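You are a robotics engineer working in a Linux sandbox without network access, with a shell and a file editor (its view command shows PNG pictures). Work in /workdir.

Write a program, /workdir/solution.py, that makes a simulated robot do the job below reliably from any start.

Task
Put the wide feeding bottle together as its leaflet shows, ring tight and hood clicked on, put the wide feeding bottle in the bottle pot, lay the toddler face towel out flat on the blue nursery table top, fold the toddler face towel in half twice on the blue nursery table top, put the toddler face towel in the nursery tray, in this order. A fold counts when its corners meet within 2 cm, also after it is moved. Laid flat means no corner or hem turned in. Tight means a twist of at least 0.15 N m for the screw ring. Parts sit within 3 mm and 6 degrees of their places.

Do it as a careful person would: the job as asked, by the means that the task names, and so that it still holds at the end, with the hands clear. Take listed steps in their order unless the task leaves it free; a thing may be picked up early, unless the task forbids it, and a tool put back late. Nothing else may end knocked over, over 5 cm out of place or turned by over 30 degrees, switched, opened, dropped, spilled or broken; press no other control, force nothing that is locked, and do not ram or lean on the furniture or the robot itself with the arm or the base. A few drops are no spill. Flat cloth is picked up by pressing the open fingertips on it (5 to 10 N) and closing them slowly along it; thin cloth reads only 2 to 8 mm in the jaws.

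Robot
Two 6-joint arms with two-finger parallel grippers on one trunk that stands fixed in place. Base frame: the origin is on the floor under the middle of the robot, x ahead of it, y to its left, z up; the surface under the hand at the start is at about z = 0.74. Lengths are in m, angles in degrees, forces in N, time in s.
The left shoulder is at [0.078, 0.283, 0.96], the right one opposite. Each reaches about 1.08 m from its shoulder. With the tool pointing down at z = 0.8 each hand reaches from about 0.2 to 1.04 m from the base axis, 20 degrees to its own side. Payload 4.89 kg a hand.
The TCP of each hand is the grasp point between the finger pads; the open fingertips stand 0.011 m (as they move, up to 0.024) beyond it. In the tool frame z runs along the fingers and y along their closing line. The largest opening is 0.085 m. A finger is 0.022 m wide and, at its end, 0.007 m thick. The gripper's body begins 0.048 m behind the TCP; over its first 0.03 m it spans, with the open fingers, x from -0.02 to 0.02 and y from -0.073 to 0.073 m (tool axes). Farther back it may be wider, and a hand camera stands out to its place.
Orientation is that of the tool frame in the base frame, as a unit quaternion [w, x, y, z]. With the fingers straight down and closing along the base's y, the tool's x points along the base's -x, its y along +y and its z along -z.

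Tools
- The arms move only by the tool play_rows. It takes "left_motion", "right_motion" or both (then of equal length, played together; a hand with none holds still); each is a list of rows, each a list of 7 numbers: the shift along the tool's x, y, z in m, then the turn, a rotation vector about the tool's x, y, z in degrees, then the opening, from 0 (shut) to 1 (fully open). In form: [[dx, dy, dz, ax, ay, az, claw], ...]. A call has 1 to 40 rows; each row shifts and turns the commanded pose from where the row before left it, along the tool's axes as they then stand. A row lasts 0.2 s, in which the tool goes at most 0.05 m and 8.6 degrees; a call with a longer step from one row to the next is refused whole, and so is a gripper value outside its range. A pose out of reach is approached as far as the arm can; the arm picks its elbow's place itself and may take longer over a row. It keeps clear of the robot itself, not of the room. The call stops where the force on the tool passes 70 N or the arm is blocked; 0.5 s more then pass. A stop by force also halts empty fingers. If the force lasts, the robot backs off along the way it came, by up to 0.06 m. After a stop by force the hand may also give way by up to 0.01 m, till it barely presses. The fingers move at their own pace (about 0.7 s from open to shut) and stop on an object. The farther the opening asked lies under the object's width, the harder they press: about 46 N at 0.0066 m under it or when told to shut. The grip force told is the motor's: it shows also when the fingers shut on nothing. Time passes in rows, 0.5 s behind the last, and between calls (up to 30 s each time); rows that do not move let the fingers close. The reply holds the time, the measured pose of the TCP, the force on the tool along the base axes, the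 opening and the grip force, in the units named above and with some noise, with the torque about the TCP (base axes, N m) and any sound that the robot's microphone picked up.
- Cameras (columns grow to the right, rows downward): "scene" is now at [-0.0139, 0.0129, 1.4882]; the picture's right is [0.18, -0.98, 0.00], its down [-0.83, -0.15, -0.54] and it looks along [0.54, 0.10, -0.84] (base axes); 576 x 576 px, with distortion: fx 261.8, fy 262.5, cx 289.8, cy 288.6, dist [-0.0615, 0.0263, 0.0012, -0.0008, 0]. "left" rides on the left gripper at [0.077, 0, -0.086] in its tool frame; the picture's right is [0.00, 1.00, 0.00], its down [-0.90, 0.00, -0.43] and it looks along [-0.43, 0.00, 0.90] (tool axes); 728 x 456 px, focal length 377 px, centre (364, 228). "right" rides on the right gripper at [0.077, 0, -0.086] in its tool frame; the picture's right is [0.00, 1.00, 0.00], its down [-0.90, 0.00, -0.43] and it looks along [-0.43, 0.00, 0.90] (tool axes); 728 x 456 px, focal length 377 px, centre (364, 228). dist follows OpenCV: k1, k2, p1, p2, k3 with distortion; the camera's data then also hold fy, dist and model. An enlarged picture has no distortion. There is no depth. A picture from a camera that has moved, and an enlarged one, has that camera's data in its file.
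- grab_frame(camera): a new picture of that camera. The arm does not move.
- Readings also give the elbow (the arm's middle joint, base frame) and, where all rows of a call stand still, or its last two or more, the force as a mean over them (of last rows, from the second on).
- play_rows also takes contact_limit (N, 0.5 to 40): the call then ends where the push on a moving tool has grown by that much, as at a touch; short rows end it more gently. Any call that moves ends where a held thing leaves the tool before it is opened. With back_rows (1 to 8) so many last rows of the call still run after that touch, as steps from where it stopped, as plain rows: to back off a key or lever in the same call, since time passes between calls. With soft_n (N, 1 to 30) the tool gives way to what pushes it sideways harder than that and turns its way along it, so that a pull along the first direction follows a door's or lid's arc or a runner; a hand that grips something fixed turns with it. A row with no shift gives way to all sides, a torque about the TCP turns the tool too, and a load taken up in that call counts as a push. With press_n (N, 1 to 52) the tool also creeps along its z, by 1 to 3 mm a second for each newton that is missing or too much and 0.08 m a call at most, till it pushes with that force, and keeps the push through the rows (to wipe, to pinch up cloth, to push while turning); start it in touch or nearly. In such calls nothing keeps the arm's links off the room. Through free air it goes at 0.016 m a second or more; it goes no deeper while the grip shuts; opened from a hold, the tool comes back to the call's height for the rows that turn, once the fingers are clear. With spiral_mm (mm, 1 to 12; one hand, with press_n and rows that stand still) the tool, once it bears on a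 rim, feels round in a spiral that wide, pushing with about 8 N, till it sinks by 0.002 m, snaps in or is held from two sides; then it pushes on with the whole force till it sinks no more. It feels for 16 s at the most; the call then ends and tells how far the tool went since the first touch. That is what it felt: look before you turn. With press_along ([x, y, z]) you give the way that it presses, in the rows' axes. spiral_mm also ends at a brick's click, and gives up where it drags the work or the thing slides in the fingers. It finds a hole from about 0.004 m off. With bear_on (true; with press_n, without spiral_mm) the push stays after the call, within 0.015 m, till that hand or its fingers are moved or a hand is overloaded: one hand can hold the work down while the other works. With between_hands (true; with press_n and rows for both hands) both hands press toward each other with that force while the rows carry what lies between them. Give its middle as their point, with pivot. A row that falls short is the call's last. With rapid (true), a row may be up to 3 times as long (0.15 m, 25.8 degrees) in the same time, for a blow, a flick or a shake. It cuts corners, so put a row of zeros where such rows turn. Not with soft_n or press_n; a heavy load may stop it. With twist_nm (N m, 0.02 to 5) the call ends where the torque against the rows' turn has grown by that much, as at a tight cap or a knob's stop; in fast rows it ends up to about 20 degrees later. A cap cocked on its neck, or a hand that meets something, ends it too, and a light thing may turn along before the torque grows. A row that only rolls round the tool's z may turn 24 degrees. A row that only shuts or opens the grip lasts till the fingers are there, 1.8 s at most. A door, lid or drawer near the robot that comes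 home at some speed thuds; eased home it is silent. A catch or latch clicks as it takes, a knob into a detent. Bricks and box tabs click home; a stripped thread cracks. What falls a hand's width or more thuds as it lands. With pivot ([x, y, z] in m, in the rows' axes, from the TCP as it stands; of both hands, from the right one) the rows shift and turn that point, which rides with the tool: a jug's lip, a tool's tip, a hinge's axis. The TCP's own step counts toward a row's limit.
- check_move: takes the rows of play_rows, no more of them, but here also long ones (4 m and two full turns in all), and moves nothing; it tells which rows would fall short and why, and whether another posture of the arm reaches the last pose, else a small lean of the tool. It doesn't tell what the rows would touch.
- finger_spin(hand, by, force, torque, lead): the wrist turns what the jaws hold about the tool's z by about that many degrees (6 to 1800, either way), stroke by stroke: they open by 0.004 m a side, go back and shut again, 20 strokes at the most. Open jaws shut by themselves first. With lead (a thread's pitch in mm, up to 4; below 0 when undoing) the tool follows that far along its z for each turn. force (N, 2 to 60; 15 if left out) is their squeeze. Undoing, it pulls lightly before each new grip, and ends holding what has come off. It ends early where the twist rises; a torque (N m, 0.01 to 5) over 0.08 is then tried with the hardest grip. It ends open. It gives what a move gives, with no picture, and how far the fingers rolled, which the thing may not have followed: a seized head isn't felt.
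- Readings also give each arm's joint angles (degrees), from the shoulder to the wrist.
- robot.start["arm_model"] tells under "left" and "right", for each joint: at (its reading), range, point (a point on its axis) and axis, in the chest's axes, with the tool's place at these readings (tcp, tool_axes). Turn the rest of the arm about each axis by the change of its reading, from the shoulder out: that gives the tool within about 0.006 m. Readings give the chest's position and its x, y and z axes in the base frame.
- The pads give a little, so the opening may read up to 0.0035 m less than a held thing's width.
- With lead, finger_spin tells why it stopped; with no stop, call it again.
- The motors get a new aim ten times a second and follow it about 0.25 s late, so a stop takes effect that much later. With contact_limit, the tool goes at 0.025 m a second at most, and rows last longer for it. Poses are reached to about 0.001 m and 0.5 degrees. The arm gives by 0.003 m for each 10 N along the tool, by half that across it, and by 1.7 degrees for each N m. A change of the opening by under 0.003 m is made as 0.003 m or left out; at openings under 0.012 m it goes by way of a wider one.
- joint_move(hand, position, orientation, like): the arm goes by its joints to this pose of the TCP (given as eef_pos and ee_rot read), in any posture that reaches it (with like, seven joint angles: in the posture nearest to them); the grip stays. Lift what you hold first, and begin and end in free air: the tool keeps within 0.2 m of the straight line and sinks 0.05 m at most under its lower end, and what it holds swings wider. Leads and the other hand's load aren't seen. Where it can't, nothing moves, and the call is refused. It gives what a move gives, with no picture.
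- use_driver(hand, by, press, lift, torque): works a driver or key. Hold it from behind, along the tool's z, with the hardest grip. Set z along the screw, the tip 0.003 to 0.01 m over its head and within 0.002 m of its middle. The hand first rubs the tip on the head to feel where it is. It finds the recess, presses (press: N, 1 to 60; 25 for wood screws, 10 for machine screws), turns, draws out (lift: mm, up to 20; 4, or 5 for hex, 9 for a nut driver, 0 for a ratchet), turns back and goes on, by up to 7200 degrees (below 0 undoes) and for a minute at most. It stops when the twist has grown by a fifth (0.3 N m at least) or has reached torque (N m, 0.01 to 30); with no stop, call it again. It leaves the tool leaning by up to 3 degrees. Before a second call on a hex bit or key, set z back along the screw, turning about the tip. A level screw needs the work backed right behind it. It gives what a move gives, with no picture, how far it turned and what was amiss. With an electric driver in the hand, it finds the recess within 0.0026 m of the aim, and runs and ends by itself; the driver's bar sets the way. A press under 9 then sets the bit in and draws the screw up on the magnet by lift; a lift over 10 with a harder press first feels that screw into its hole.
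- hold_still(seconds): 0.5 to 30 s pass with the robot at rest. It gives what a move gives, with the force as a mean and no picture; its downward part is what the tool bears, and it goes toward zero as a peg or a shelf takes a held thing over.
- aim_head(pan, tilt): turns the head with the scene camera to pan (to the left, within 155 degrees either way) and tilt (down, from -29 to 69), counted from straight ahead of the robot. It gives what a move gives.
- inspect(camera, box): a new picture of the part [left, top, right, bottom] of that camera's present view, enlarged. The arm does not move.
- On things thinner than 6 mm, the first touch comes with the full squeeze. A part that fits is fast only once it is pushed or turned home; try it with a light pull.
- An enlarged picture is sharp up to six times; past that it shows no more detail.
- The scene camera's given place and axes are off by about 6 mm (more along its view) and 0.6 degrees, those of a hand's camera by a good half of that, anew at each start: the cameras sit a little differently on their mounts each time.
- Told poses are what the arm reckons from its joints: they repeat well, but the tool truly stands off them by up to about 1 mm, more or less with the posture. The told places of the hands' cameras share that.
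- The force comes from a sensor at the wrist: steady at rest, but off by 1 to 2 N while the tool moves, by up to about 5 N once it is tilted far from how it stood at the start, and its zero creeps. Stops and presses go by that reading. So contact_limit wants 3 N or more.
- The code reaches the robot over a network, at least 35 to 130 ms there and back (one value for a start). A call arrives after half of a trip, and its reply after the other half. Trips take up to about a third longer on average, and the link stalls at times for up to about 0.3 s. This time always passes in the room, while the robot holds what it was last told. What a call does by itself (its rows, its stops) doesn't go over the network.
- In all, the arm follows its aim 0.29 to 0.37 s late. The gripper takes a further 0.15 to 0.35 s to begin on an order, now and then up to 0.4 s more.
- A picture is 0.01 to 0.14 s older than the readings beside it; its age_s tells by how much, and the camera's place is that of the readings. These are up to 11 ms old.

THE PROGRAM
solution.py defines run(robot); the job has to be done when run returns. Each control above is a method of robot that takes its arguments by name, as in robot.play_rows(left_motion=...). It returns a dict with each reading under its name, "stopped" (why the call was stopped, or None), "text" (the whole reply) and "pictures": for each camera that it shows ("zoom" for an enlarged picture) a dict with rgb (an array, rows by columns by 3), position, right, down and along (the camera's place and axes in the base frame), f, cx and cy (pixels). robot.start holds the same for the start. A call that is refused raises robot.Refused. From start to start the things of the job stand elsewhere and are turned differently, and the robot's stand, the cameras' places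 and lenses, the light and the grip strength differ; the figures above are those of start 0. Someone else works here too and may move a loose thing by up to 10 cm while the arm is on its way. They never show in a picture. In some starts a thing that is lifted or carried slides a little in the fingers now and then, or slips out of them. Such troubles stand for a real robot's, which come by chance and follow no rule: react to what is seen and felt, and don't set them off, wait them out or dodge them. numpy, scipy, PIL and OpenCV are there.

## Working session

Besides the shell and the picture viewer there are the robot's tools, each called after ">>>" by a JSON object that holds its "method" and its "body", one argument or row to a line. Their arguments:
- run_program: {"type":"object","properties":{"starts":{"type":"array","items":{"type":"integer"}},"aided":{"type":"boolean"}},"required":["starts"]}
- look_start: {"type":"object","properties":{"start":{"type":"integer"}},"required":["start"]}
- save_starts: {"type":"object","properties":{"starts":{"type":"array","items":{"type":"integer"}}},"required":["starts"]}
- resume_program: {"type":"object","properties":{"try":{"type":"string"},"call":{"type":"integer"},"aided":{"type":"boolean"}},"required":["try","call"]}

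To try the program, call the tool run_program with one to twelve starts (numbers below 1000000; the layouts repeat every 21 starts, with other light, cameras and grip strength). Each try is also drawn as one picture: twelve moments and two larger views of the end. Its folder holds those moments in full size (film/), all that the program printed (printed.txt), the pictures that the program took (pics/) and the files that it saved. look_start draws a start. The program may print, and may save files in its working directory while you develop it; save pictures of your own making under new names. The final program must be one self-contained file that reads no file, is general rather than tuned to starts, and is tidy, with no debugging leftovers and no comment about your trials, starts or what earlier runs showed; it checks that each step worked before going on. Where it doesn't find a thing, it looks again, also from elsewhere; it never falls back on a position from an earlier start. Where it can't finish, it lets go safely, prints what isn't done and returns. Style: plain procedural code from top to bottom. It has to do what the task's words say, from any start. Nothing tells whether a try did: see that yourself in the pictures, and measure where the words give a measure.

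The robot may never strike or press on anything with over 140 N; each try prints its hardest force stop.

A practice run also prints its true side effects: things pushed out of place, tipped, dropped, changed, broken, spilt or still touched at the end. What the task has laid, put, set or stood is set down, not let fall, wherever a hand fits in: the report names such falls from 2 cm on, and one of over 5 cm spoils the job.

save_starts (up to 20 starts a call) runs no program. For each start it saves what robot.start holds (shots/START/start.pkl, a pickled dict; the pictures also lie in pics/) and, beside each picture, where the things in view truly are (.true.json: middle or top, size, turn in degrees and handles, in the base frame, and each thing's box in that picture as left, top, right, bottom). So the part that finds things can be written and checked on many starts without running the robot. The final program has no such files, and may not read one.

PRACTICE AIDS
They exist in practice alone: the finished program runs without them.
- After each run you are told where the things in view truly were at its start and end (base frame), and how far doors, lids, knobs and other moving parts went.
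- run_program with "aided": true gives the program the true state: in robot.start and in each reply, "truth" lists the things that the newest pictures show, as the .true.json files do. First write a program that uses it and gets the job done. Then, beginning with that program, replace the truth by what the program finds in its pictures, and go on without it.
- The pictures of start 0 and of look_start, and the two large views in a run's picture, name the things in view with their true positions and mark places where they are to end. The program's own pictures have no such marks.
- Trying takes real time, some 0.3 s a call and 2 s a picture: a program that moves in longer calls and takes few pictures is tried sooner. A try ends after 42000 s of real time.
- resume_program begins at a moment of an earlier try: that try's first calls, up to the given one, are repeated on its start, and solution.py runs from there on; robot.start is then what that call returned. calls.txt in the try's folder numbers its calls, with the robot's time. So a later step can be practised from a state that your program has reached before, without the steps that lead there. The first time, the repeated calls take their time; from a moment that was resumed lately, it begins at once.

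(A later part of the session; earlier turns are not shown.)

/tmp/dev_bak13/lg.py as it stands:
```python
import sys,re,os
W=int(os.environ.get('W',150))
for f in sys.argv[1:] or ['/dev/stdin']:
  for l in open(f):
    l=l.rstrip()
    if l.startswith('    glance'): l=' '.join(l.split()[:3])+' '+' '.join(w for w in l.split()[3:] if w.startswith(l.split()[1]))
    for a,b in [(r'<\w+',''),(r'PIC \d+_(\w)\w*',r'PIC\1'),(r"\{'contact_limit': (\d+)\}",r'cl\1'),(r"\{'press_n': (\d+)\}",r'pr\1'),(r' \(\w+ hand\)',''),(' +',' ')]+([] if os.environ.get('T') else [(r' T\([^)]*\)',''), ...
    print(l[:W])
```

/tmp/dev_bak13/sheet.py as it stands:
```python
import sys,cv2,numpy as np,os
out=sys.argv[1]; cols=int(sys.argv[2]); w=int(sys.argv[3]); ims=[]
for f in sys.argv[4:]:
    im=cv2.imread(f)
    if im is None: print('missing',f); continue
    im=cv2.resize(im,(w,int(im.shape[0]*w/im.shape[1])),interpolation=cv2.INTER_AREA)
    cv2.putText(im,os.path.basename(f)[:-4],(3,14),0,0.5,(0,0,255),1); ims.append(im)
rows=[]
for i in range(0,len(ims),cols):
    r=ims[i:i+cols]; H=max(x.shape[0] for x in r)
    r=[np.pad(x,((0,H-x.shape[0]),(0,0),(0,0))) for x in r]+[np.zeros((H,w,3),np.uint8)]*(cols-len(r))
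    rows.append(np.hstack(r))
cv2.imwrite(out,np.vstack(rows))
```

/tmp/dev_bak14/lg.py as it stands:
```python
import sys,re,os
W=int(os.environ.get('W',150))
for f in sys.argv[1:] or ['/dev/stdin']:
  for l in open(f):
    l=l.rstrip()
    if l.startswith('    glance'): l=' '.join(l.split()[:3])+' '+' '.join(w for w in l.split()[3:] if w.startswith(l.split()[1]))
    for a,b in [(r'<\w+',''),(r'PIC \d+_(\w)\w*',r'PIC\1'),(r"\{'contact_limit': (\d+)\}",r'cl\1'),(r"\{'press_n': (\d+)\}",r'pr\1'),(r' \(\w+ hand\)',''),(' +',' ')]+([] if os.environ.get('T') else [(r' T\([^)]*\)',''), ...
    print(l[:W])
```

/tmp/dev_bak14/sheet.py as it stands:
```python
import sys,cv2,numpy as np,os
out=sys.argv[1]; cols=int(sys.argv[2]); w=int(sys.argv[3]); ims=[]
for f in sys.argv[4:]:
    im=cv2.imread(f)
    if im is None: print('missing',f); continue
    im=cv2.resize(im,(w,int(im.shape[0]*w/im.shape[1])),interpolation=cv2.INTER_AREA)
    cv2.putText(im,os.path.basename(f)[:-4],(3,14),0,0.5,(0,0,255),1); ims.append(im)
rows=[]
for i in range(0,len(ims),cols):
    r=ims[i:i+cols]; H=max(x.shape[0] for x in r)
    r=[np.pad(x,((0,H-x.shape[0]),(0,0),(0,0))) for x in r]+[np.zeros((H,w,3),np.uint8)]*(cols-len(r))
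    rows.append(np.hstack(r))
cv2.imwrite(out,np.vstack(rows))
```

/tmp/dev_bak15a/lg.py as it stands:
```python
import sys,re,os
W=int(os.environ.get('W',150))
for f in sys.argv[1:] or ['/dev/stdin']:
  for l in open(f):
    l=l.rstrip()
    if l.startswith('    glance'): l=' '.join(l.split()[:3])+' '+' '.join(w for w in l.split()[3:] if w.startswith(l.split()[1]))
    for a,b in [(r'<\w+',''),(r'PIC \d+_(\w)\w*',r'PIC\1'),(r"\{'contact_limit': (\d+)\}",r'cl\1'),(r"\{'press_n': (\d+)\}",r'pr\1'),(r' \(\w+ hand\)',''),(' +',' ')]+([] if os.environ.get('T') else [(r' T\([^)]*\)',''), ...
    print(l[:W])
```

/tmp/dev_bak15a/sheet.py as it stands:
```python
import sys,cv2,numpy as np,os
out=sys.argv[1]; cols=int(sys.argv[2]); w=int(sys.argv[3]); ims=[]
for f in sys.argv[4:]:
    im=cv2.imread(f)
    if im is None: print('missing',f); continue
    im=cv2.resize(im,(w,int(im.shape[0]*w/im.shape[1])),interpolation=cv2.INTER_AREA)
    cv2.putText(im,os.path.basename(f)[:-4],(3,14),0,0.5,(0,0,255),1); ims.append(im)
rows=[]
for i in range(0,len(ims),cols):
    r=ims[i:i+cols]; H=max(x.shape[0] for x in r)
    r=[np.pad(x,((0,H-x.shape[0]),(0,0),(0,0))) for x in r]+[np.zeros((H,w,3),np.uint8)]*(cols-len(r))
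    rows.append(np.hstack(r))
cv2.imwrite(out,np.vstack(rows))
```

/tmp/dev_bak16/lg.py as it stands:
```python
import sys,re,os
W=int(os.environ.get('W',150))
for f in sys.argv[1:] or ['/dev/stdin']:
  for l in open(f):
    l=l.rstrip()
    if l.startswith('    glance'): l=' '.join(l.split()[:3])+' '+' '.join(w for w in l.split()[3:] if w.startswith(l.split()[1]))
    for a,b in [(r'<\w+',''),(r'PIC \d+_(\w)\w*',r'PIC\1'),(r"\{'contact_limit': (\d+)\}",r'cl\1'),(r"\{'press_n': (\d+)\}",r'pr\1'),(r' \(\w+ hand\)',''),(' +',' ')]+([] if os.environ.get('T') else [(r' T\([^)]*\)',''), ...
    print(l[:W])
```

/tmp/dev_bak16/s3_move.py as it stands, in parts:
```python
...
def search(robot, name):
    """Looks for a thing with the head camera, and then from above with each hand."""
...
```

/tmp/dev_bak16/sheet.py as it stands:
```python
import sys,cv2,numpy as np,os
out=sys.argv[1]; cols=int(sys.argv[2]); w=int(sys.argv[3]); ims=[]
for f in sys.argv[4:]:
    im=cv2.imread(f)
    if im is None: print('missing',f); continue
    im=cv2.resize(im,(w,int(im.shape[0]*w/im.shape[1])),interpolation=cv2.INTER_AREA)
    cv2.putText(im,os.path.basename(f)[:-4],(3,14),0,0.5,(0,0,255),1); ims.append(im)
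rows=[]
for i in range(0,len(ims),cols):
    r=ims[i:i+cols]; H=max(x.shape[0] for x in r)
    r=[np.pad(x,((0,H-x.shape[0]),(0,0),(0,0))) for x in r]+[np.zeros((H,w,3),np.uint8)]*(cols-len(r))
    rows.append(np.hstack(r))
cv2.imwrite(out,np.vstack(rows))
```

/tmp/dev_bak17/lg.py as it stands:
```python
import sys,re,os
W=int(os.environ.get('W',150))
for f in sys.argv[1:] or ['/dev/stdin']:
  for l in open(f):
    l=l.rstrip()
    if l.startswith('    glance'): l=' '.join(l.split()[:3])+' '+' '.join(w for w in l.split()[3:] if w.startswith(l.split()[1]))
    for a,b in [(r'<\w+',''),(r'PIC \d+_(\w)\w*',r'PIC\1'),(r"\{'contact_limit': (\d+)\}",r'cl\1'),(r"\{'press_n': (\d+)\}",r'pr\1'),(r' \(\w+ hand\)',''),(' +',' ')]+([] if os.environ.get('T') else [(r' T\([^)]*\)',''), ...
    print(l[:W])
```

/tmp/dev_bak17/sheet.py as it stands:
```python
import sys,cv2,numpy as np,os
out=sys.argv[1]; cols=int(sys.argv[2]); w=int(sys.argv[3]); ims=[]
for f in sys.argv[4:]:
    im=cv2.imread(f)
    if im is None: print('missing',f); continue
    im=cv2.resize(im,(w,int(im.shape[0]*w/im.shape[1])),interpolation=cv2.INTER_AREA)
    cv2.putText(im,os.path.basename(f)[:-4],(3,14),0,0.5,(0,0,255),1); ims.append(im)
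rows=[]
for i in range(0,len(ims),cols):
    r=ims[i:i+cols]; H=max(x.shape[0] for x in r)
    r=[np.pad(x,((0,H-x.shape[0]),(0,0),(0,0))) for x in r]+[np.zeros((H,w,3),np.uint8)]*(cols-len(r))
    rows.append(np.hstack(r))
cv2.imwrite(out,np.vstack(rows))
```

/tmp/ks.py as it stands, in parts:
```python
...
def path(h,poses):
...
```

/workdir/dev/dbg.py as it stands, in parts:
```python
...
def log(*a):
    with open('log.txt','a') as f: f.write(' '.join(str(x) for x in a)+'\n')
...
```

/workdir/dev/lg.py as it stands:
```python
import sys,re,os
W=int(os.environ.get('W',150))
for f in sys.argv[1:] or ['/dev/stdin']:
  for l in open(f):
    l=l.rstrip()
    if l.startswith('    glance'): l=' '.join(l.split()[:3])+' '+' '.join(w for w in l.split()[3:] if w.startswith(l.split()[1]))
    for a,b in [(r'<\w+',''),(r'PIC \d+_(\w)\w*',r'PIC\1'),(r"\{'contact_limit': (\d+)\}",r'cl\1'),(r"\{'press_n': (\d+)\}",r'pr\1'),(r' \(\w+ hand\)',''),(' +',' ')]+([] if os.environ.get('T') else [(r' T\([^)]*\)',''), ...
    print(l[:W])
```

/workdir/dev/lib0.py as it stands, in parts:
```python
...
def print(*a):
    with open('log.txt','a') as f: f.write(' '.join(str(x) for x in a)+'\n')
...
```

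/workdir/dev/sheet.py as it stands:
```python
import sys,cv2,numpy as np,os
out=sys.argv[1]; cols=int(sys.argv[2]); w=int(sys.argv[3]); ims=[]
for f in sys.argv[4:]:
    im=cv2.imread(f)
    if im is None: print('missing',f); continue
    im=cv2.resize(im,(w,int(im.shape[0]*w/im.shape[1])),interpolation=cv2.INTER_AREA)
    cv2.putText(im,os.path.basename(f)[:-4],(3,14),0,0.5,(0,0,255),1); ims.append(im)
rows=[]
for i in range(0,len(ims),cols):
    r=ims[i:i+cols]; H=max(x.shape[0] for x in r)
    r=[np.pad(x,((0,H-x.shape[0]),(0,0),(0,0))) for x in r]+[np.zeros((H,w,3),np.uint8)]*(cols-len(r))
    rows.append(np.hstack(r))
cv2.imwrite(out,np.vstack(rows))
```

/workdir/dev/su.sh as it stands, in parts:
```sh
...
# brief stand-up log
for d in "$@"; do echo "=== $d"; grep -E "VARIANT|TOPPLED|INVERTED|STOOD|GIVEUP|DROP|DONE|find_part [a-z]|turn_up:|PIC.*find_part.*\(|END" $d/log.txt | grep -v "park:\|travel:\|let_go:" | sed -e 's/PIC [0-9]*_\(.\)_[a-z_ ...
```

```bash
cd /workdir; cat > dev/fa.py <<'E'
"""fold A: estimated offsets against the truth (right, front) after A, after B, in the tray"""
import sys,re,numpy as np
def corners(l):
    m=re.search(r'towel ((\([^)]*\) ?){4})',l)
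    return None if not m else np.array([[float(x) for x in c.split(',')] for c in re.findall(r'\(([^)]*)\)',m.group(1))])
for d in sys.argv[1:]:
    last=None; idx=None
    for l in open(d+'/log.txt'):
        c=corners(l)
        if c is not None: last=c
        if 'fold_lengthwise =>' in l and 'None' not in l and last is not None:
            o=np.argsort(-last[:,1]); L=o[:2][np.argsort(last[o[:2],2])]; R=o[2:][np.argsort(last[o[2:],2])]; idx=(L,R)
            right=last[R[0],:2]-last[L[0],:2]; right/=np.linalg.norm(right); front=np.array([right[1],-right[0]]); ax=np.array([right,front])
            f=lambda c:' '.join('%4.0f'%v for v in np.r_[ax@(c[L[1],:2]-c[L[0],:2]),ax@(c[R[1],:2]-c[R[0],:2])])
            print(d[5:].ljust(13),'est',l.split('=>')[1].strip().ljust(14),'true A',f(last),end='')
            print()
        if 'fold_across =>' in l and 'inf' not in l and idx:
            print(' '*13,'B est',l.split('=>')[1].strip().ljust(12),'true B',f(last),' L4-L1',(ax@(last[L[0],:2]-last[R[0],:2])).round(),'spread %.0f'%np.linalg.norm(last[:,None,:2]-last[:,:2],axis=-1).max())
E
python3 dev/fa.py runs/038_* runs/039_* runs/028_*; python3 dev/tr.py runs/038_* runs/039_*; for s in 113 116 121; do grep -B12 "fold_lengthwise => None" runs/042_start$s/log.txt | grep -E "pinch:" | awk 'NR%4==0 || 1' | sed -E 's/ F\([^)]*\)//g; s/ T\([^)]*\)//g' | cut -c1-150 | tail -8; done
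```

```text
038_start67   est 16,3,2,2       true A   11    1    8   -9
              B est 16           true B   15   -2    9  -10  L4-L1 [ 2. -1.] spread 17
038_start69   est 20,-3,3,-6     true A    7   -6   -2   -5
038_start69   est 4,-42,6,-41    true A   11  -79    3  -52
038_start69   est 19,-5,-4,-2    true A    3   -7    0   -2
038_start70   est 14,2,7,7       true A    9    2    7    6
              B est 14           true B   14    0    8    8  L4-L1 [-4.  2.] spread 14
038_start72   est 13,11,12,-3    true A   12    7    9   -7
              B est 17           true B   14    3   10   -8  L4-L1 [-3. -0.] spread 15
038_start72   est 17,11,9,8      true A    7    8    4    8
038_start74   est 9,-48,7,-41    true A   15  -91    2  -63
038_start74   est 14,1,9,-1      true A    9   -1    6   -5
              B est 14           true B   16   -3    6   -4  L4-L1 [-9.  1.] spread 16
038_start81   est 18,7,3,4       true A    7    6    6    6
038_start81   est 19,8,8,8       true A    8    5    7    7
038_start81   est 16,9,12,13     true A   11    6    7   14
              B est 21           true B   16    1    7   14  L4-L1 [-9.  8.] spread 17
039_start102  est 10,3,13,3      true A   13    1   13   -2
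              B est 17           true B   11    2   13   -1  L4-L1 [ 5. -2.] spread 16
039_start90   est 9,12,15,-2     true A   16    8   13   -5
              B est 22           true B   13    5   12   -4  L4-L1 [ 3. -2.] spread 16
039_start93   est 1,5,15,-11     true A   17   -1   18  -14
              B est 19           true B    5    2   18  -11  L4-L1 [11. -5.] spread 21
039_start97   est 13,1,12,-10    true A   11   -3    9  -14
              B est 24           true B   13   -7   10  -13  L4-L1 [ 2. -7.] spread 21
028_start14   est 10,9,8,-3      true A   18    6   10   -6
              B est 15           true B   10    3   10   -6  L4-L1 [-1.  2.] spread 13
028_start14   est 7,-39,-10,-31  true A   11  -82   -4  -31
028_start15   est 10,6,15,-8     true A   14    3   13   -8
              B est 19           true B    8    2   13   -8  L4-L1 [ 7. -3.] spread 15
028_start17   est 13,1,9,-5      true A   10   -2   10   -4
              B est 15           true B   16   -5   10   -3  L4-L1 [ 3. -3.] spread 21
028_start19   est 7,-2,10,-8     true A   16   -3   14  -11
              B est 23           true B    9   -2   14   -7  L4-L1 [ 8. -5.] spread 19
038_start67  table ( 11, -9) ( 17, -4) (  2, -1) 17 tray ( -2,  1) (  1,  1) (-19, 11) 22 change (-13, 10) (-16,  5) (-21, 12) jaws 12.7 lean -28 turn -0 [747 753 763 765]
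038_start70  table (  8,  8) ( 11,  4) ( -4,  2) 14 tray ( -1,  9) ( -1, -2) (-14,  3) 14 change ( -9,  1) (-12, -6) (-10,  0) jaws 13.2 lean -28 turn 3 [749 754 761 769]
038_start72  table ( 10, -7) ( 10,  3) ( -3, -1) 15 tray (  9,-13) (  0,  0) (-16,  4) 30 change ( -1, -5) (-10, -3) (-13,  4) jaws 13.9 lean -28 turn 24 [747 753 757 775]
038_start74  table (  6, -5) (  7, -2) (-10,  1) 17 tray (  7, -7) ( -2, -0) (-17,  9) 29 change (  1, -1) ( -9,  2) ( -7,  8) jaws 14.0 lean -28 turn 15 [747 754 758 767]
#224 423s pinch:1327<pinch<fold_lengthwise L(666.9,182,772.4) o65.4 R(644.6,-107.5,773.7) o65.0  
#225 425s pinch:1331<pinch<fold_lengthwise L(666.8,181.6,760.1) o66.1 R(644.3,-107.3,760.3) o65.7 {'press_n': 7} 
#226 428s pinch:1336<pinch<fold_lengthwise L(639.2,183.4,767.5) o6.8 R(616.5,-106.1,767.2) o4.9 {'press_n': 7} 
#227 429s pinch:1337<pinch<fold_lengthwise L(637.3,184,778.4) o6.8 R(614.7,-106.2,778) o4.9  
#360 653s pinch:1327<pinch<fold_lengthwise L(614.1,124.4,772.4) o65.1 R(600.7,-173.9,773.8) o65.1  
#361 655s pinch:1331<pinch<fold_lengthwise L(614.3,124.3,759.4) o65.9 R(600.7,-173.9,760.5) o65.9 {'press_n': 7} 
#362 658s pinch:1336<pinch<fold_lengthwise L(585.4,125.1,768.1) o5.2 R(572.8,-172.5,767.3) o6.3 {'press_n': 7} 
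#363 659s pinch:1337<pinch<fold_lengthwise L(584.6,126.6,778.1) o4.8 R(571,-172.5,777.6) o6.3  
#374 671s pinch:1327<pinch<fold_lengthwise L(622.3,123.3,773.1) o64.8 R(605.9,-167.5,772.5) o65.1  
#375 673s pinch:1331<pinch<fold_lengthwise L(622.7,122.8,759.8) o65.5 R(606.4,-167.4,760.4) o65.9 {'press_n': 7} 
#376 676s pinch:1336<pinch<fold_lengthwise L(593.9,123.3,766.7) o4.4 R(577.7,-166.1,767.5) o6.3 {'press_n': 7} 
#377 677s pinch:1337<pinch<fold_lengthwise L(593.1,123.8,778) o4.4 R(576.4,-166.7,778.2) o6.7  
#212 392s pinch:1327<pinch<fold_lengthwise L(608.4,128.1,773.2) o65.6 R(624.3,-173.9,773.2) o65.3  
#213 394s pinch:1331<pinch<fold_lengthwise L(608.4,128,760.4) o66.0 R(624.8,-173.8,760.9) o65.6 {'press_n': 7} 
#214 397s pinch:1336<pinch<fold_lengthwise L(578.5,124.8,767.7) o6.8 R(595.7,-176.1,767.5) o6.1 {'press_n': 7} 
#215 399s pinch:1337<pinch<fold_lengthwise L(578.5,125.1,776.7) o4.1 R(594.5,-176.2,778.3) o6.1  
#226 410s pinch:1327<pinch<fold_lengthwise L(615.3,125.8,771.7) o65.6 R(633.7,-168.1,771.3) o65.6  
#227 412s pinch:1331<pinch<fold_lengthwise L(614.6,125.8,760.1) o66.0 R(633.7,-168.1,760.2) o66.3 {'press_n': 7} 
#228 415s pinch:1336<pinch<fold_lengthwise L(585.8,122.2,767.7) o4.1 R(605.9,-170.6,768) o8.2 {'press_n': 7} 
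#229 416s pinch:1337<pinch<fold_lengthwise L(585.1,122.9,779.3) o4.1 R(604.6,-170.8,779.5) o8.5  
```

```bash
cd /workdir; f=$(ls runs/042_start123/*.jpg | grep -E "/(34[2-6]|51[2-9]|52[0-9])_"); echo $f | tr ' ' '\n' | xargs -n1 basename | tr '\n' ' '; python3 dev/sheet.py /tmp/a.png 4 460 $(echo $f | tr ' ' '\n' | head -12)
```

```text
342_s_let_go_lay_folded.jpg 345_s_look_at_towel_folded_box.jpg 346_s_look_at_towel_folded_box.jpg 512_s_look_at_towel_spread_towel.jpg 513_s_look_at_towel_spread_towel.jpg 516_l_corner_below_pinch_corners.jpg 517_r_corner_below_pinch_corners.jpg 520_s_look_at_towel_spread_towel.jpg 521_s_look_at_towel_spread_towel.jpg 524_l_corner_below_pinch_corners.jpg 525_r_corner_below_pinch_corners.jpg 528_s_look_at_towel_spread_towel.jpg 529_s_look_at_towel_spread_towel.jpg 
```

View /tmp/a.png

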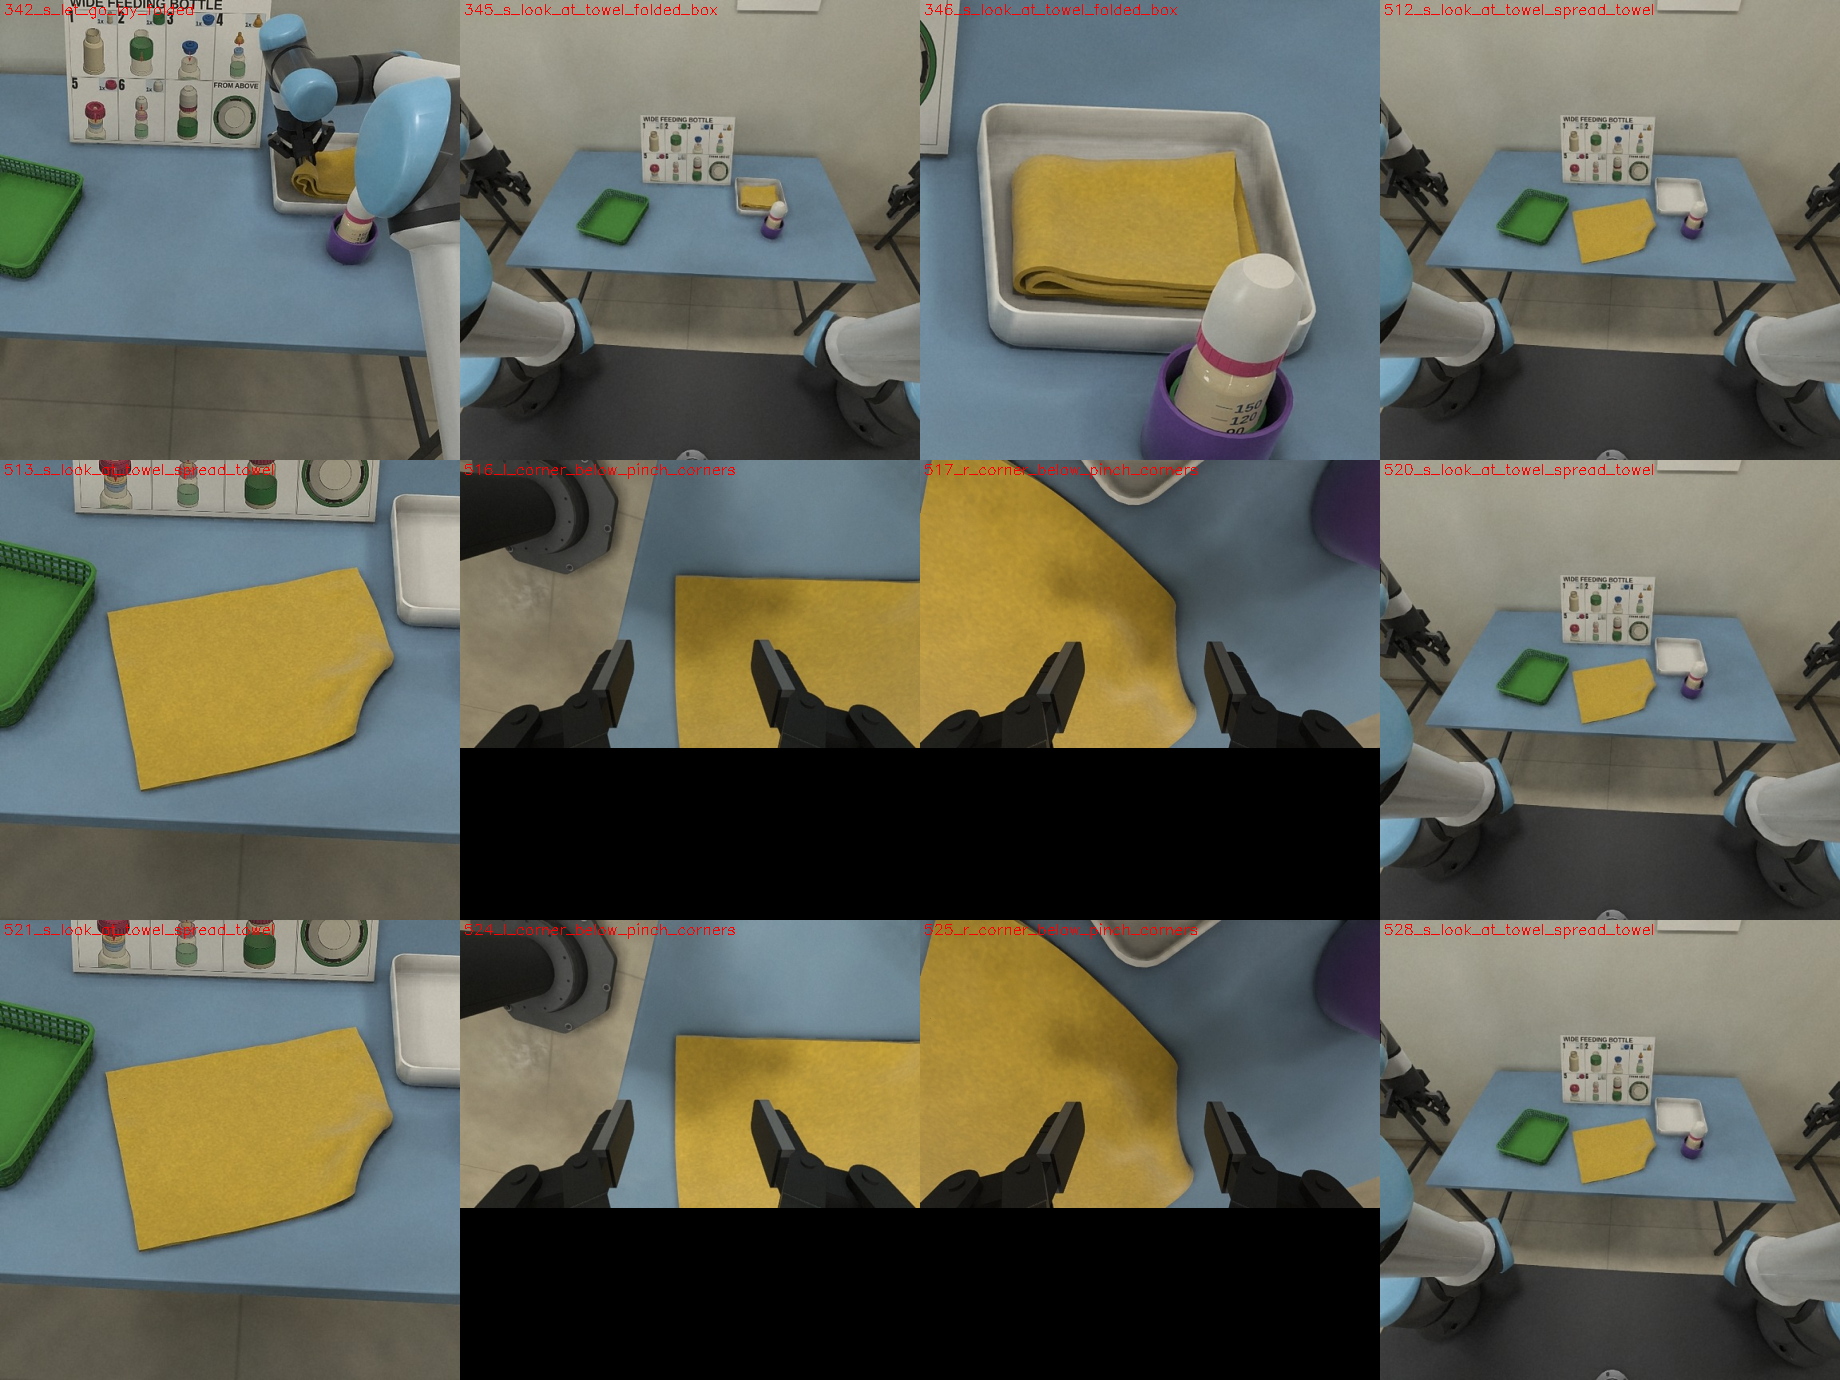

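```bash
cd /workdir; a=$(ls runs/042_start110/*stacked*fold_across.jpg | sed -n 2p); b=$(ls runs/042_start112/*_l_stacked*.jpg | head -1); c=$(ls runs/042_start113/*stacked*put_in_tray.jpg | head -1); d=$(ls runs/042_start119/*stacked*put_in_tray.jpg | head -1); e=$(ls runs/042_start110/*let_go_lay_folded.jpg); f=$(ls runs/042_start123/*stacked*put_in_tray.jpg | head -1); python3 dev/sheet.py /tmp/a.png 3 620 $a $b $c $d $f $e; for s in 112 119; do grep -E "stacked_corners [lr] at|fold_gauge [lr]|lay_folded:" runs/042_start$s/log.txt | cut -c1-120 | tail -22; done
```

```text
    stacked_corners r at(572,-208) (11,0) (10,1) (-4,7)
    stacked_corners l at(526,122) (-26,-2) (-3,1) (-4,2)
    stacked_corners r at(572,-208) (12,2) (11,0) (10,1)
    fold_gauge l (533,126) front 66 d 137 side 27
    fold_gauge r (526,-213) front 78 d 150 side 5
    fold_gauge l (533,125) front 61 d 134 side 27
    fold_gauge r (524,-213) front 62 d 140 side 2
    fold_gauge l (535,122) front 59 d 134 side 26
    fold_gauge r (518,-215) front 51 d 135 side 3
    fold_gauge l (536,120) front 58 d 134 side 26
    fold_gauge r (513,-216) front 44 d 137 side 3
    fold_gauge l (537,118) front 56 d 132 side 26
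    fold_gauge r (510,-215) front 34 d 131 side 1
    stacked_corners l at(537,118) (-2,-9) (-5,2) (-5,2)
    stacked_corners r at(510,-215) (14,7) (13,6) (12,7)
    fold_gauge l (495,-222) front 83 d 201 side 65
    fold_gauge l (495,-220) front 64 d 183 side 69
    fold_gauge l (495,-220) front 60 d 183 side 69
    stacked_corners l at(495,-220) (-16,-3) (-5,-4) (-8,2)
#414 698s lay_folded:1781<put_in_tray<do_towel R(772.1,-406.9,832.2) o13.7 F(-0.1,-0.6,0.8)  
#415 700s lay_folded:1781<put_in_tray<do_towel R(777.4,-336.1,788.3) o13.7 F(-0.1,-0.7,0.8)  
    stacked_corners r at(697,-469) (-26,-15) (-10,-5) (-13,-3)
    fold_gauge l (458,236) front 69 d 132 side 26
    fold_gauge r (530,-93) front 70 d 138 side 5
    fold_gauge l (458,236) front 70 d 127 side 30
    fold_gauge r (527,-95) front 62 d 135 side 3
    fold_gauge l (459,235) front 69 d 127 side 29
    fold_gauge r (525,-97) front 60 d 134 side 2
    fold_gauge l (460,233) front 68 d 128 side 29
    fold_gauge r (522,-99) front 59 d 134 side 1
    stacked_corners l at(460,233) (-9,-13) (-4,1) (-5,2)
    stacked_corners r at(522,-99) (-5,6) (-1,3) (-8,8)
    fold_gauge l (520,-107) front 88 d 202 side 55
    fold_gauge l (521,-105) front 69 d 187 side 64
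    fold_gauge l (521,-105) front 59 d 183 side 65
    stacked_corners l at(521,-105) (-11,-1) (-5,0) (-6,1)
#277 527s lay_folded:1781<put_in_tray<do_towel R(656.7,-246.8,820.8) o9.2 F(0.2,-1.9,1.1)  
#278 529s lay_folded:1781<put_in_tray<do_towel R(653.6,-200.2,789.8) o9.2 F(0.9,-2.1,1.1)  
    stacked_corners r at(592,-336) (-17,-4) (-2,-9) (-5,-5)
```

View /tmp/a.png

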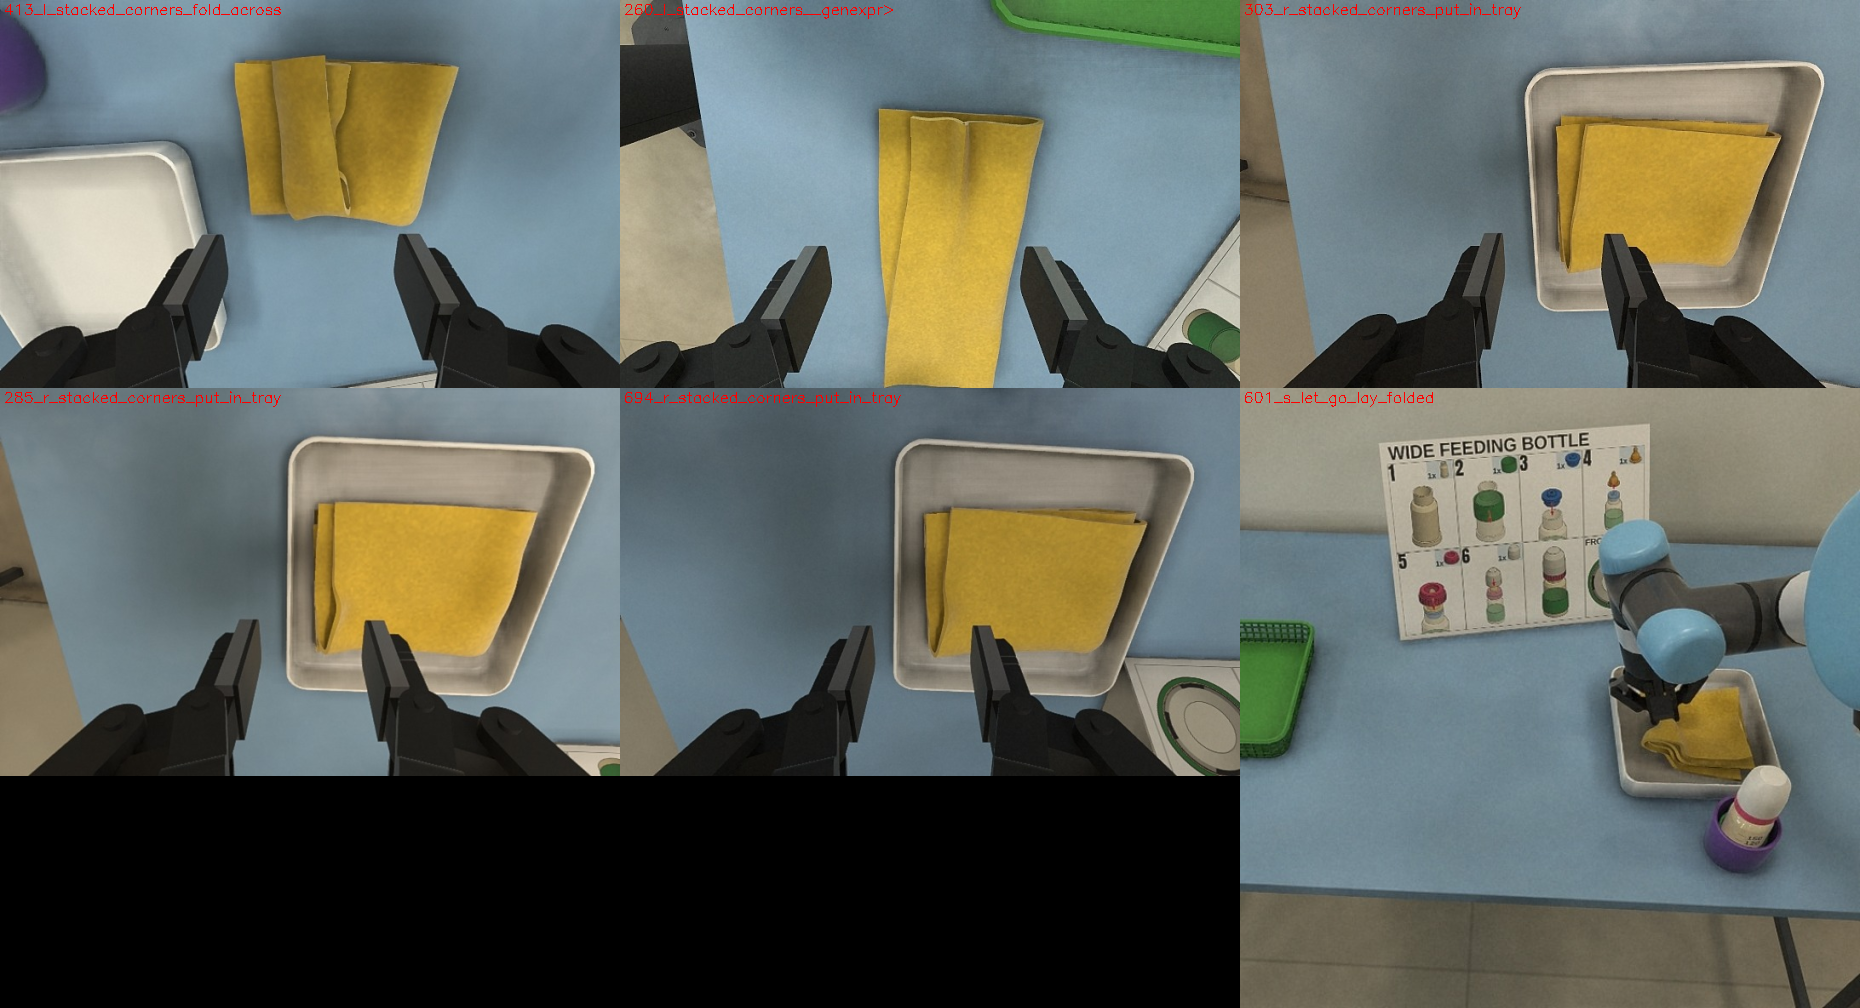

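```bash
cd /workdir; W=210 python3 dev/lg.py runs/042_start110/log.txt | sed -n '/^#600 /,/^#632 /p' | cut -c1-200; for d in runs/042_* runs/038_* runs/039_* runs/028_*; do grep -E "^#[0-9]+ [0-9]+s fold_across:|fold_across =>|stacked_corners [lr] at" $d/log.txt | grep -A2 "s fold_across:" | grep -v "^--" | sed -E 's/.* [LR]\([^)]*\) (o[0-9.]+).*/\1/; s/stacked_corners . at\([^)]*\)//' | tr -s ' \n' ' ' | sed -E 's/(=> [0-9a-z]+)/\1\n/g'; done | grep . 
```

```text
#600 960s lay_folded:1781 R(644.5,-221.6,792) o12.1 F0.4
#601 PICs
#602 963s let_go:434 R(644.4,-206.6,928) o40.2 F1
#603 964s park:419 R(449.2,-520.1,1057.9) o40.2 F2
#604 PICs
 survey leaflet(868,-32) tray(646,-262) basket(692,408) pot(468,-296)
#605 PICs
 look_at_towel area 0.0258 (580,-340|117) (727,-347|73) (710,-183|117) (575,-171|88) (556,-315|116)
 box_of 173.4,171.9 fill 0.87
 put_in_tray => inf
#606 PICs
 survey leaflet(868,-32) tray(646,-262) basket(692,408) pot(468,-296)
#607 PICs
 look_at_towel area 0.0269 (567,-321|119) (592,-347|114) (743,-353|73) (727,-190|116) (586,-176|89)
#608 967s hover:1317 R(595.7,-325.3,939) o64.7 F1.7
#609 969s hover:1320 R(596.8,-325.7,819.4) o64.7 F2.2
#610 PICr
 corner_below d(-21.8,10.4) 117
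#611 971s pinch:1327 R(575.1,-315.2,784.1) o65.1 F5.4
#612 972s pinch:1331 R(575.1,-315.2,784.2) o65.1 F6.7 pr7
#613 975s pinch:1336 R(602.1,-302.1,792.3) o0.0 F7.5 pr7
#614 976s pinch:1337 R(601.4,-302.9,805.7) o0.0 F0.8
#615 PICs
#616 979s let_go:434 R(603.5,-301.8,926.3) o65.5 F0.9
 pinch_corners => False
#617 981s park:419 R(449.6,-520.5,1060.6) o65.5 F1.2
#618 PICs
 survey leaflet(868,-32) tray(700,-232) basket(692,408) pot(468,-296)
#619 PICs
 look_at_towel area 0.0244 (599,-311|108) (744,-325|74) (737,-165|113) (606,-145|91)
#620 984s hover:1317 R(678.2,-217.2,941.9) o65.5 F1.7
#621 986s hover:1320 R(678.6,-217.3,861.6) o65.5 F1.9
#622 PICr
#623 990s pinch_middle:1379 R(679.1,-217.4,781.9) o65.5 F2.3 cl5
#624 990s pinch:1327 R(679.1,-217.4,782) o65.5 F2.1
#625 992s pinch:1331 R(679,-217.3,777.1) o65.5 F4.5 pr7
#626 996s pinch:1336 R(679.1,-217.3,782.5) o10.5 F6.9 pr7
#627 997s pinch:1337 R(678.8,-217.3,794.9) o10.5 F1.2
#628 999s take_diagonal:1469 L(450.2,519.5,1060.2) o85.0 F0.4
#629 1004s take_diagonal:1471 R(579.7,-70.1,1430.1) o10.1 F2.9
#630 1006s look:1431 L(474.3,63.6,1120) o85.0 F-3
#631 PICl
 lowest_tip (578,-72,1303)
#632 1008s look:1431 L(414.7,-26.4,1348.2) o85.0 F-1.6
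o6.2 (-7,-1) (-2,3) (-2,3) fold_across => 24
 o8.2 (-33,3) (-6,-2) (-15,2) fold_across => 29
 o6.6 (-7,-10) (-6,-1) (-7,0) fold_across => 19
 o6.5 (-16,-3) (-5,-4) (-8,2) fold_across => 16
 o6.8 (-15,-7) (1,-3) (-6,2) fold_across => 16
 o6.7 (-15,0) (-4,0) (-6,1) fold_across => 17
 o6.5 (-11,-1) (-5,0) (-6,1) fold_across => 10
 o6.5 (-14,-2) (-1,0) (-5,2) fold_across => 16
 o6.5 (-15,-3) (-5,-4) (-10,2) fold_across => 14
 o6.6 (-14,-4) (-2,0) (-3,2) fold_across => 19
 o6.2 (-19,3) (-8,4) (-8,4) fold_across => 17
 o6.0 (-11,2) (3,-2) (2,-1) fold_across => 16
 o6.5 (-15,-3) (-3,-3) (-8,3) fold_across => 14
 o6.8 (-15,-1) (-5,4) (-5,4) fold_across => 17
 o6.5 (-18,0) (-6,-1) (-7,0) fold_across => 14
 o6.4 (-19,-6) (-3,-4) (-8,2) fold_across => 21
 o6.8 (-11,1) (-1,1) (-2,3) fold_across => 17
 o6.8 (-10,0) (1,3) (0,5) fold_across => 22
 o6.4 (-11,-3) (-8,-2) (-9,-1) fold_across => 19
 o6.4 (-9,-4) (4,-13) (-15,2) fold_across => 24
 o6.8 (-13,3) (-4,2) (-8,6) fold_across => 15
 o6.3 (-7,-1) (-2,0) (-3,1) fold_across => 19
 o6.5 (-12,-1) (2,-6) (-8,-1) fold_across => 15
 o6.5 (-11,-4) (-3,-7) (-21,1) fold_across => 23
 
```

```bash
cd /workdir; python3 - <<'E'
import glob,os,re,pickle,numpy as np
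rows={}
for s in (113,116,119,108,110,112,121,123):
    d=f'runs/042_start{s}'; t=0; pts=[]
    for l in open(d+'/log.txt'):
        m=re.match(r'#(\d+) (\d+)s',l)
        if m: t=int(m.group(2))
        m=re.match(r'#(\d+) PIC (\S+)',l)
        if m and os.path.exists(f'{d}/{m.group(2)}.jpg'): pts.append((os.path.getmtime(f'{d}/{m.group(2)}.jpg'),t))
    rows[s]=np.array(pts)
t0=min(r[0,0] for r in rows.values()); print([round(np.ptp(r[:,0])) for r in rows.values()])
marks=np.arange(0,181,15)
for s,r in rows.items(): print(s,np.interp(marks*60+t0,r[:,0],r[:,1]).round().astype(int))
tot=sum(np.interp(marks*60+t0,r[:,0],r[:,1]) for r in rows.values()); print(np.diff(tot).round()/15)
E
head -5 runs/042_start119/calls.txt | cut -c1-200; ls runs/042_start119/pics | head -4; ls runs/042_start119/pics | wc -l
```

```text
[10743, 7298, 3689, 10703, 10700, 6003, 7369, 10679]
113 [   2  274  343  409  507  583  624  696  777  842  904  968 1058]
116 [  2 263 341 402 475 572 628 728 822 837 837 837 837]
119 [  2 240 362 432 526 562 562 562 562 562 562 562 562]
108 [  2 258 392 450 510 579 613 676 739 790 839 890 947]
110 [   2  269  339  421  516  613  675  743  811  884  956 1021 1086]
112 [  2 253 355 422 519 609 668 729 729 729 729 729 729]
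121 [  2 237 313 396 498 588 633 709 810 840 840 840 840]
123 [   2  288  394  468  563  649  690  754  837  926  990 1070 1159]
[137.73333333  50.53333333  37.4         47.6         42.73333333
  22.6         33.53333333  32.66666667  21.6         16.33333333
  17.33333333  20.06666667]
1 1.8 s play_rows
2 1.9 s grab_frame
3 3.1 s inspect
4 7.1 s play_rows
5 7.2 s grab_frame
000_left.json
000_left.png
000_right.json
000_right.png
184
```

```bash
cd /workdir; cat > dev/rate.py <<'E'
import glob,os,re,sys,numpy as np
for b in sys.argv[1:]:
    rows={}
    for d in sorted(glob.glob(f'runs/{b}_*')):
        if not os.path.exists(d+'/log.txt'): continue
        t=None; pts=[]
        for l in open(d+'/log.txt'):
            m=re.match(r'#(\d+) (\d+)s',l)
            if m: t=int(m.group(2))
            m=re.match(r'#(\d+) PIC (\S+)',l)
            if m and t is not None and os.path.exists(f'{d}/{m.group(2)}.jpg'): pts.append((os.path.getmtime(f'{d}/{m.group(2)}.jpg'),t))
        if pts: rows[d[5:]]=np.array(pts)
    if not rows: continue
    t0=min(r[0,0] for r in rows.values()); T=max(r[-1,0] for r in rows.values())-t0
    marks=np.arange(0,T/60+1,15 if T>3000 else 5)
    for s,r in rows.items(): print(s.ljust(14),(np.diff(np.interp(marks*60+t0,r[:,0],r[:,1]))/(marks[1] if len(marks)>1 else 1)).round(1))
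E
python3 dev/rate.py 039 038 037 036 035 034 027 024 023; nproc; uptime
```

```text
039_start102   [7.4 3.4 4.2 6.1 5.5 0. ]
039_start88    [6.9 4.  3.  4.4 4.5 4.6]
039_start90    [6.2 3.2 3.8 5.4 6.3 6.7]
039_start93    [6.8 3.5 4.  5.9 6.7 3.2]
039_start95    [5.5 3.6 3.3 4.2 4.6 5.5]
039_start97    [7.4 3.3 3.9 5.2 6.8 3.4]
038_start66    [5.2 4.5 5.  4.3 2.5 3.4 2.9 7.1 3.9 4.8 4.5 5.5]
038_start67    [14.5  7.6  4.8  5.9  4.3  4.   2.5  8.4  5.1  4.3  5.   5.9]
038_start69    [12.2  7.2  5.6  6.   2.9  3.1  3.   9.6  5.2  4.3  6.   4.6]
038_start70    [14.6  7.8  5.2  4.2  3.8  4.4  2.4  0.   0.   0.   0.   0. ]
038_start72    [12.9  7.1  4.   4.2  4.   4.4  4.   6.3  5.9  5.6  5.4  3.5]
038_start74    [12.4  7.2  4.8  6.2  4.   3.6  3.4  7.5  6.1  3.4  5.7  5.1]
038_start76    [13.8  5.5  4.8  4.   2.7  2.7  2.6  6.2  4.7  4.6  4.9  5.1]
038_start81    [14.6  7.8  4.6  4.   2.7  3.7  4.6  6.8  6.5  4.6  6.3  6.3]
037_start15    [5.6 4.7 3.6 2.5 2.2]
036_start15    [3.8 3.  2.9 2.8]
035_start15    [4.3 3.5]
034_start15    [5.6 3.4]
027_start1     [8.2 5.4 6.  4.  4.4]
027_start10    [7.8 4.8 6.2 2.9 0. ]
027_start16    [8.2 5.3 5.7 3.  3.4]
027_start2     [7.5 4.7 4.7 4.3 4.1]
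027_start5     [7.6 5.4 6.  3.5 4.6]
024_start21    [17.2  9.4  8.5  8.2  8.1  0.   0.   0.   0.   0.   0.   0.   0.   0.
  0.   0.   0.   0.   0.   0.   0. ]
024_start24    [17.9 11.1  7.1  8.   7.9  9.   7.6  7.7  4.8  3.3  3.4  3.5  3.8  4.3
  3.7  3.1  3.1  3.7  4.9  4.   5.6]
024_start29    [18.3  8.6  7.8  7.4  6.2  0.   0.   0.   0.   0.   0.   0.   0.   0.
  0.   0.   0.   0.   0.   0.   0. ]
024_start32    [17.2  9.5  7.7  7.3  3.5  0.   0.   0.   0.   0.   0.   0.   0.   0.
  0.   0.   0.   0.   0.   0.   0. ]
023_start4     [10.1]
2
 14:11:35 up 1 day, 12:19,  0 users,  load average: 0.22, 0.09, 0.02
```

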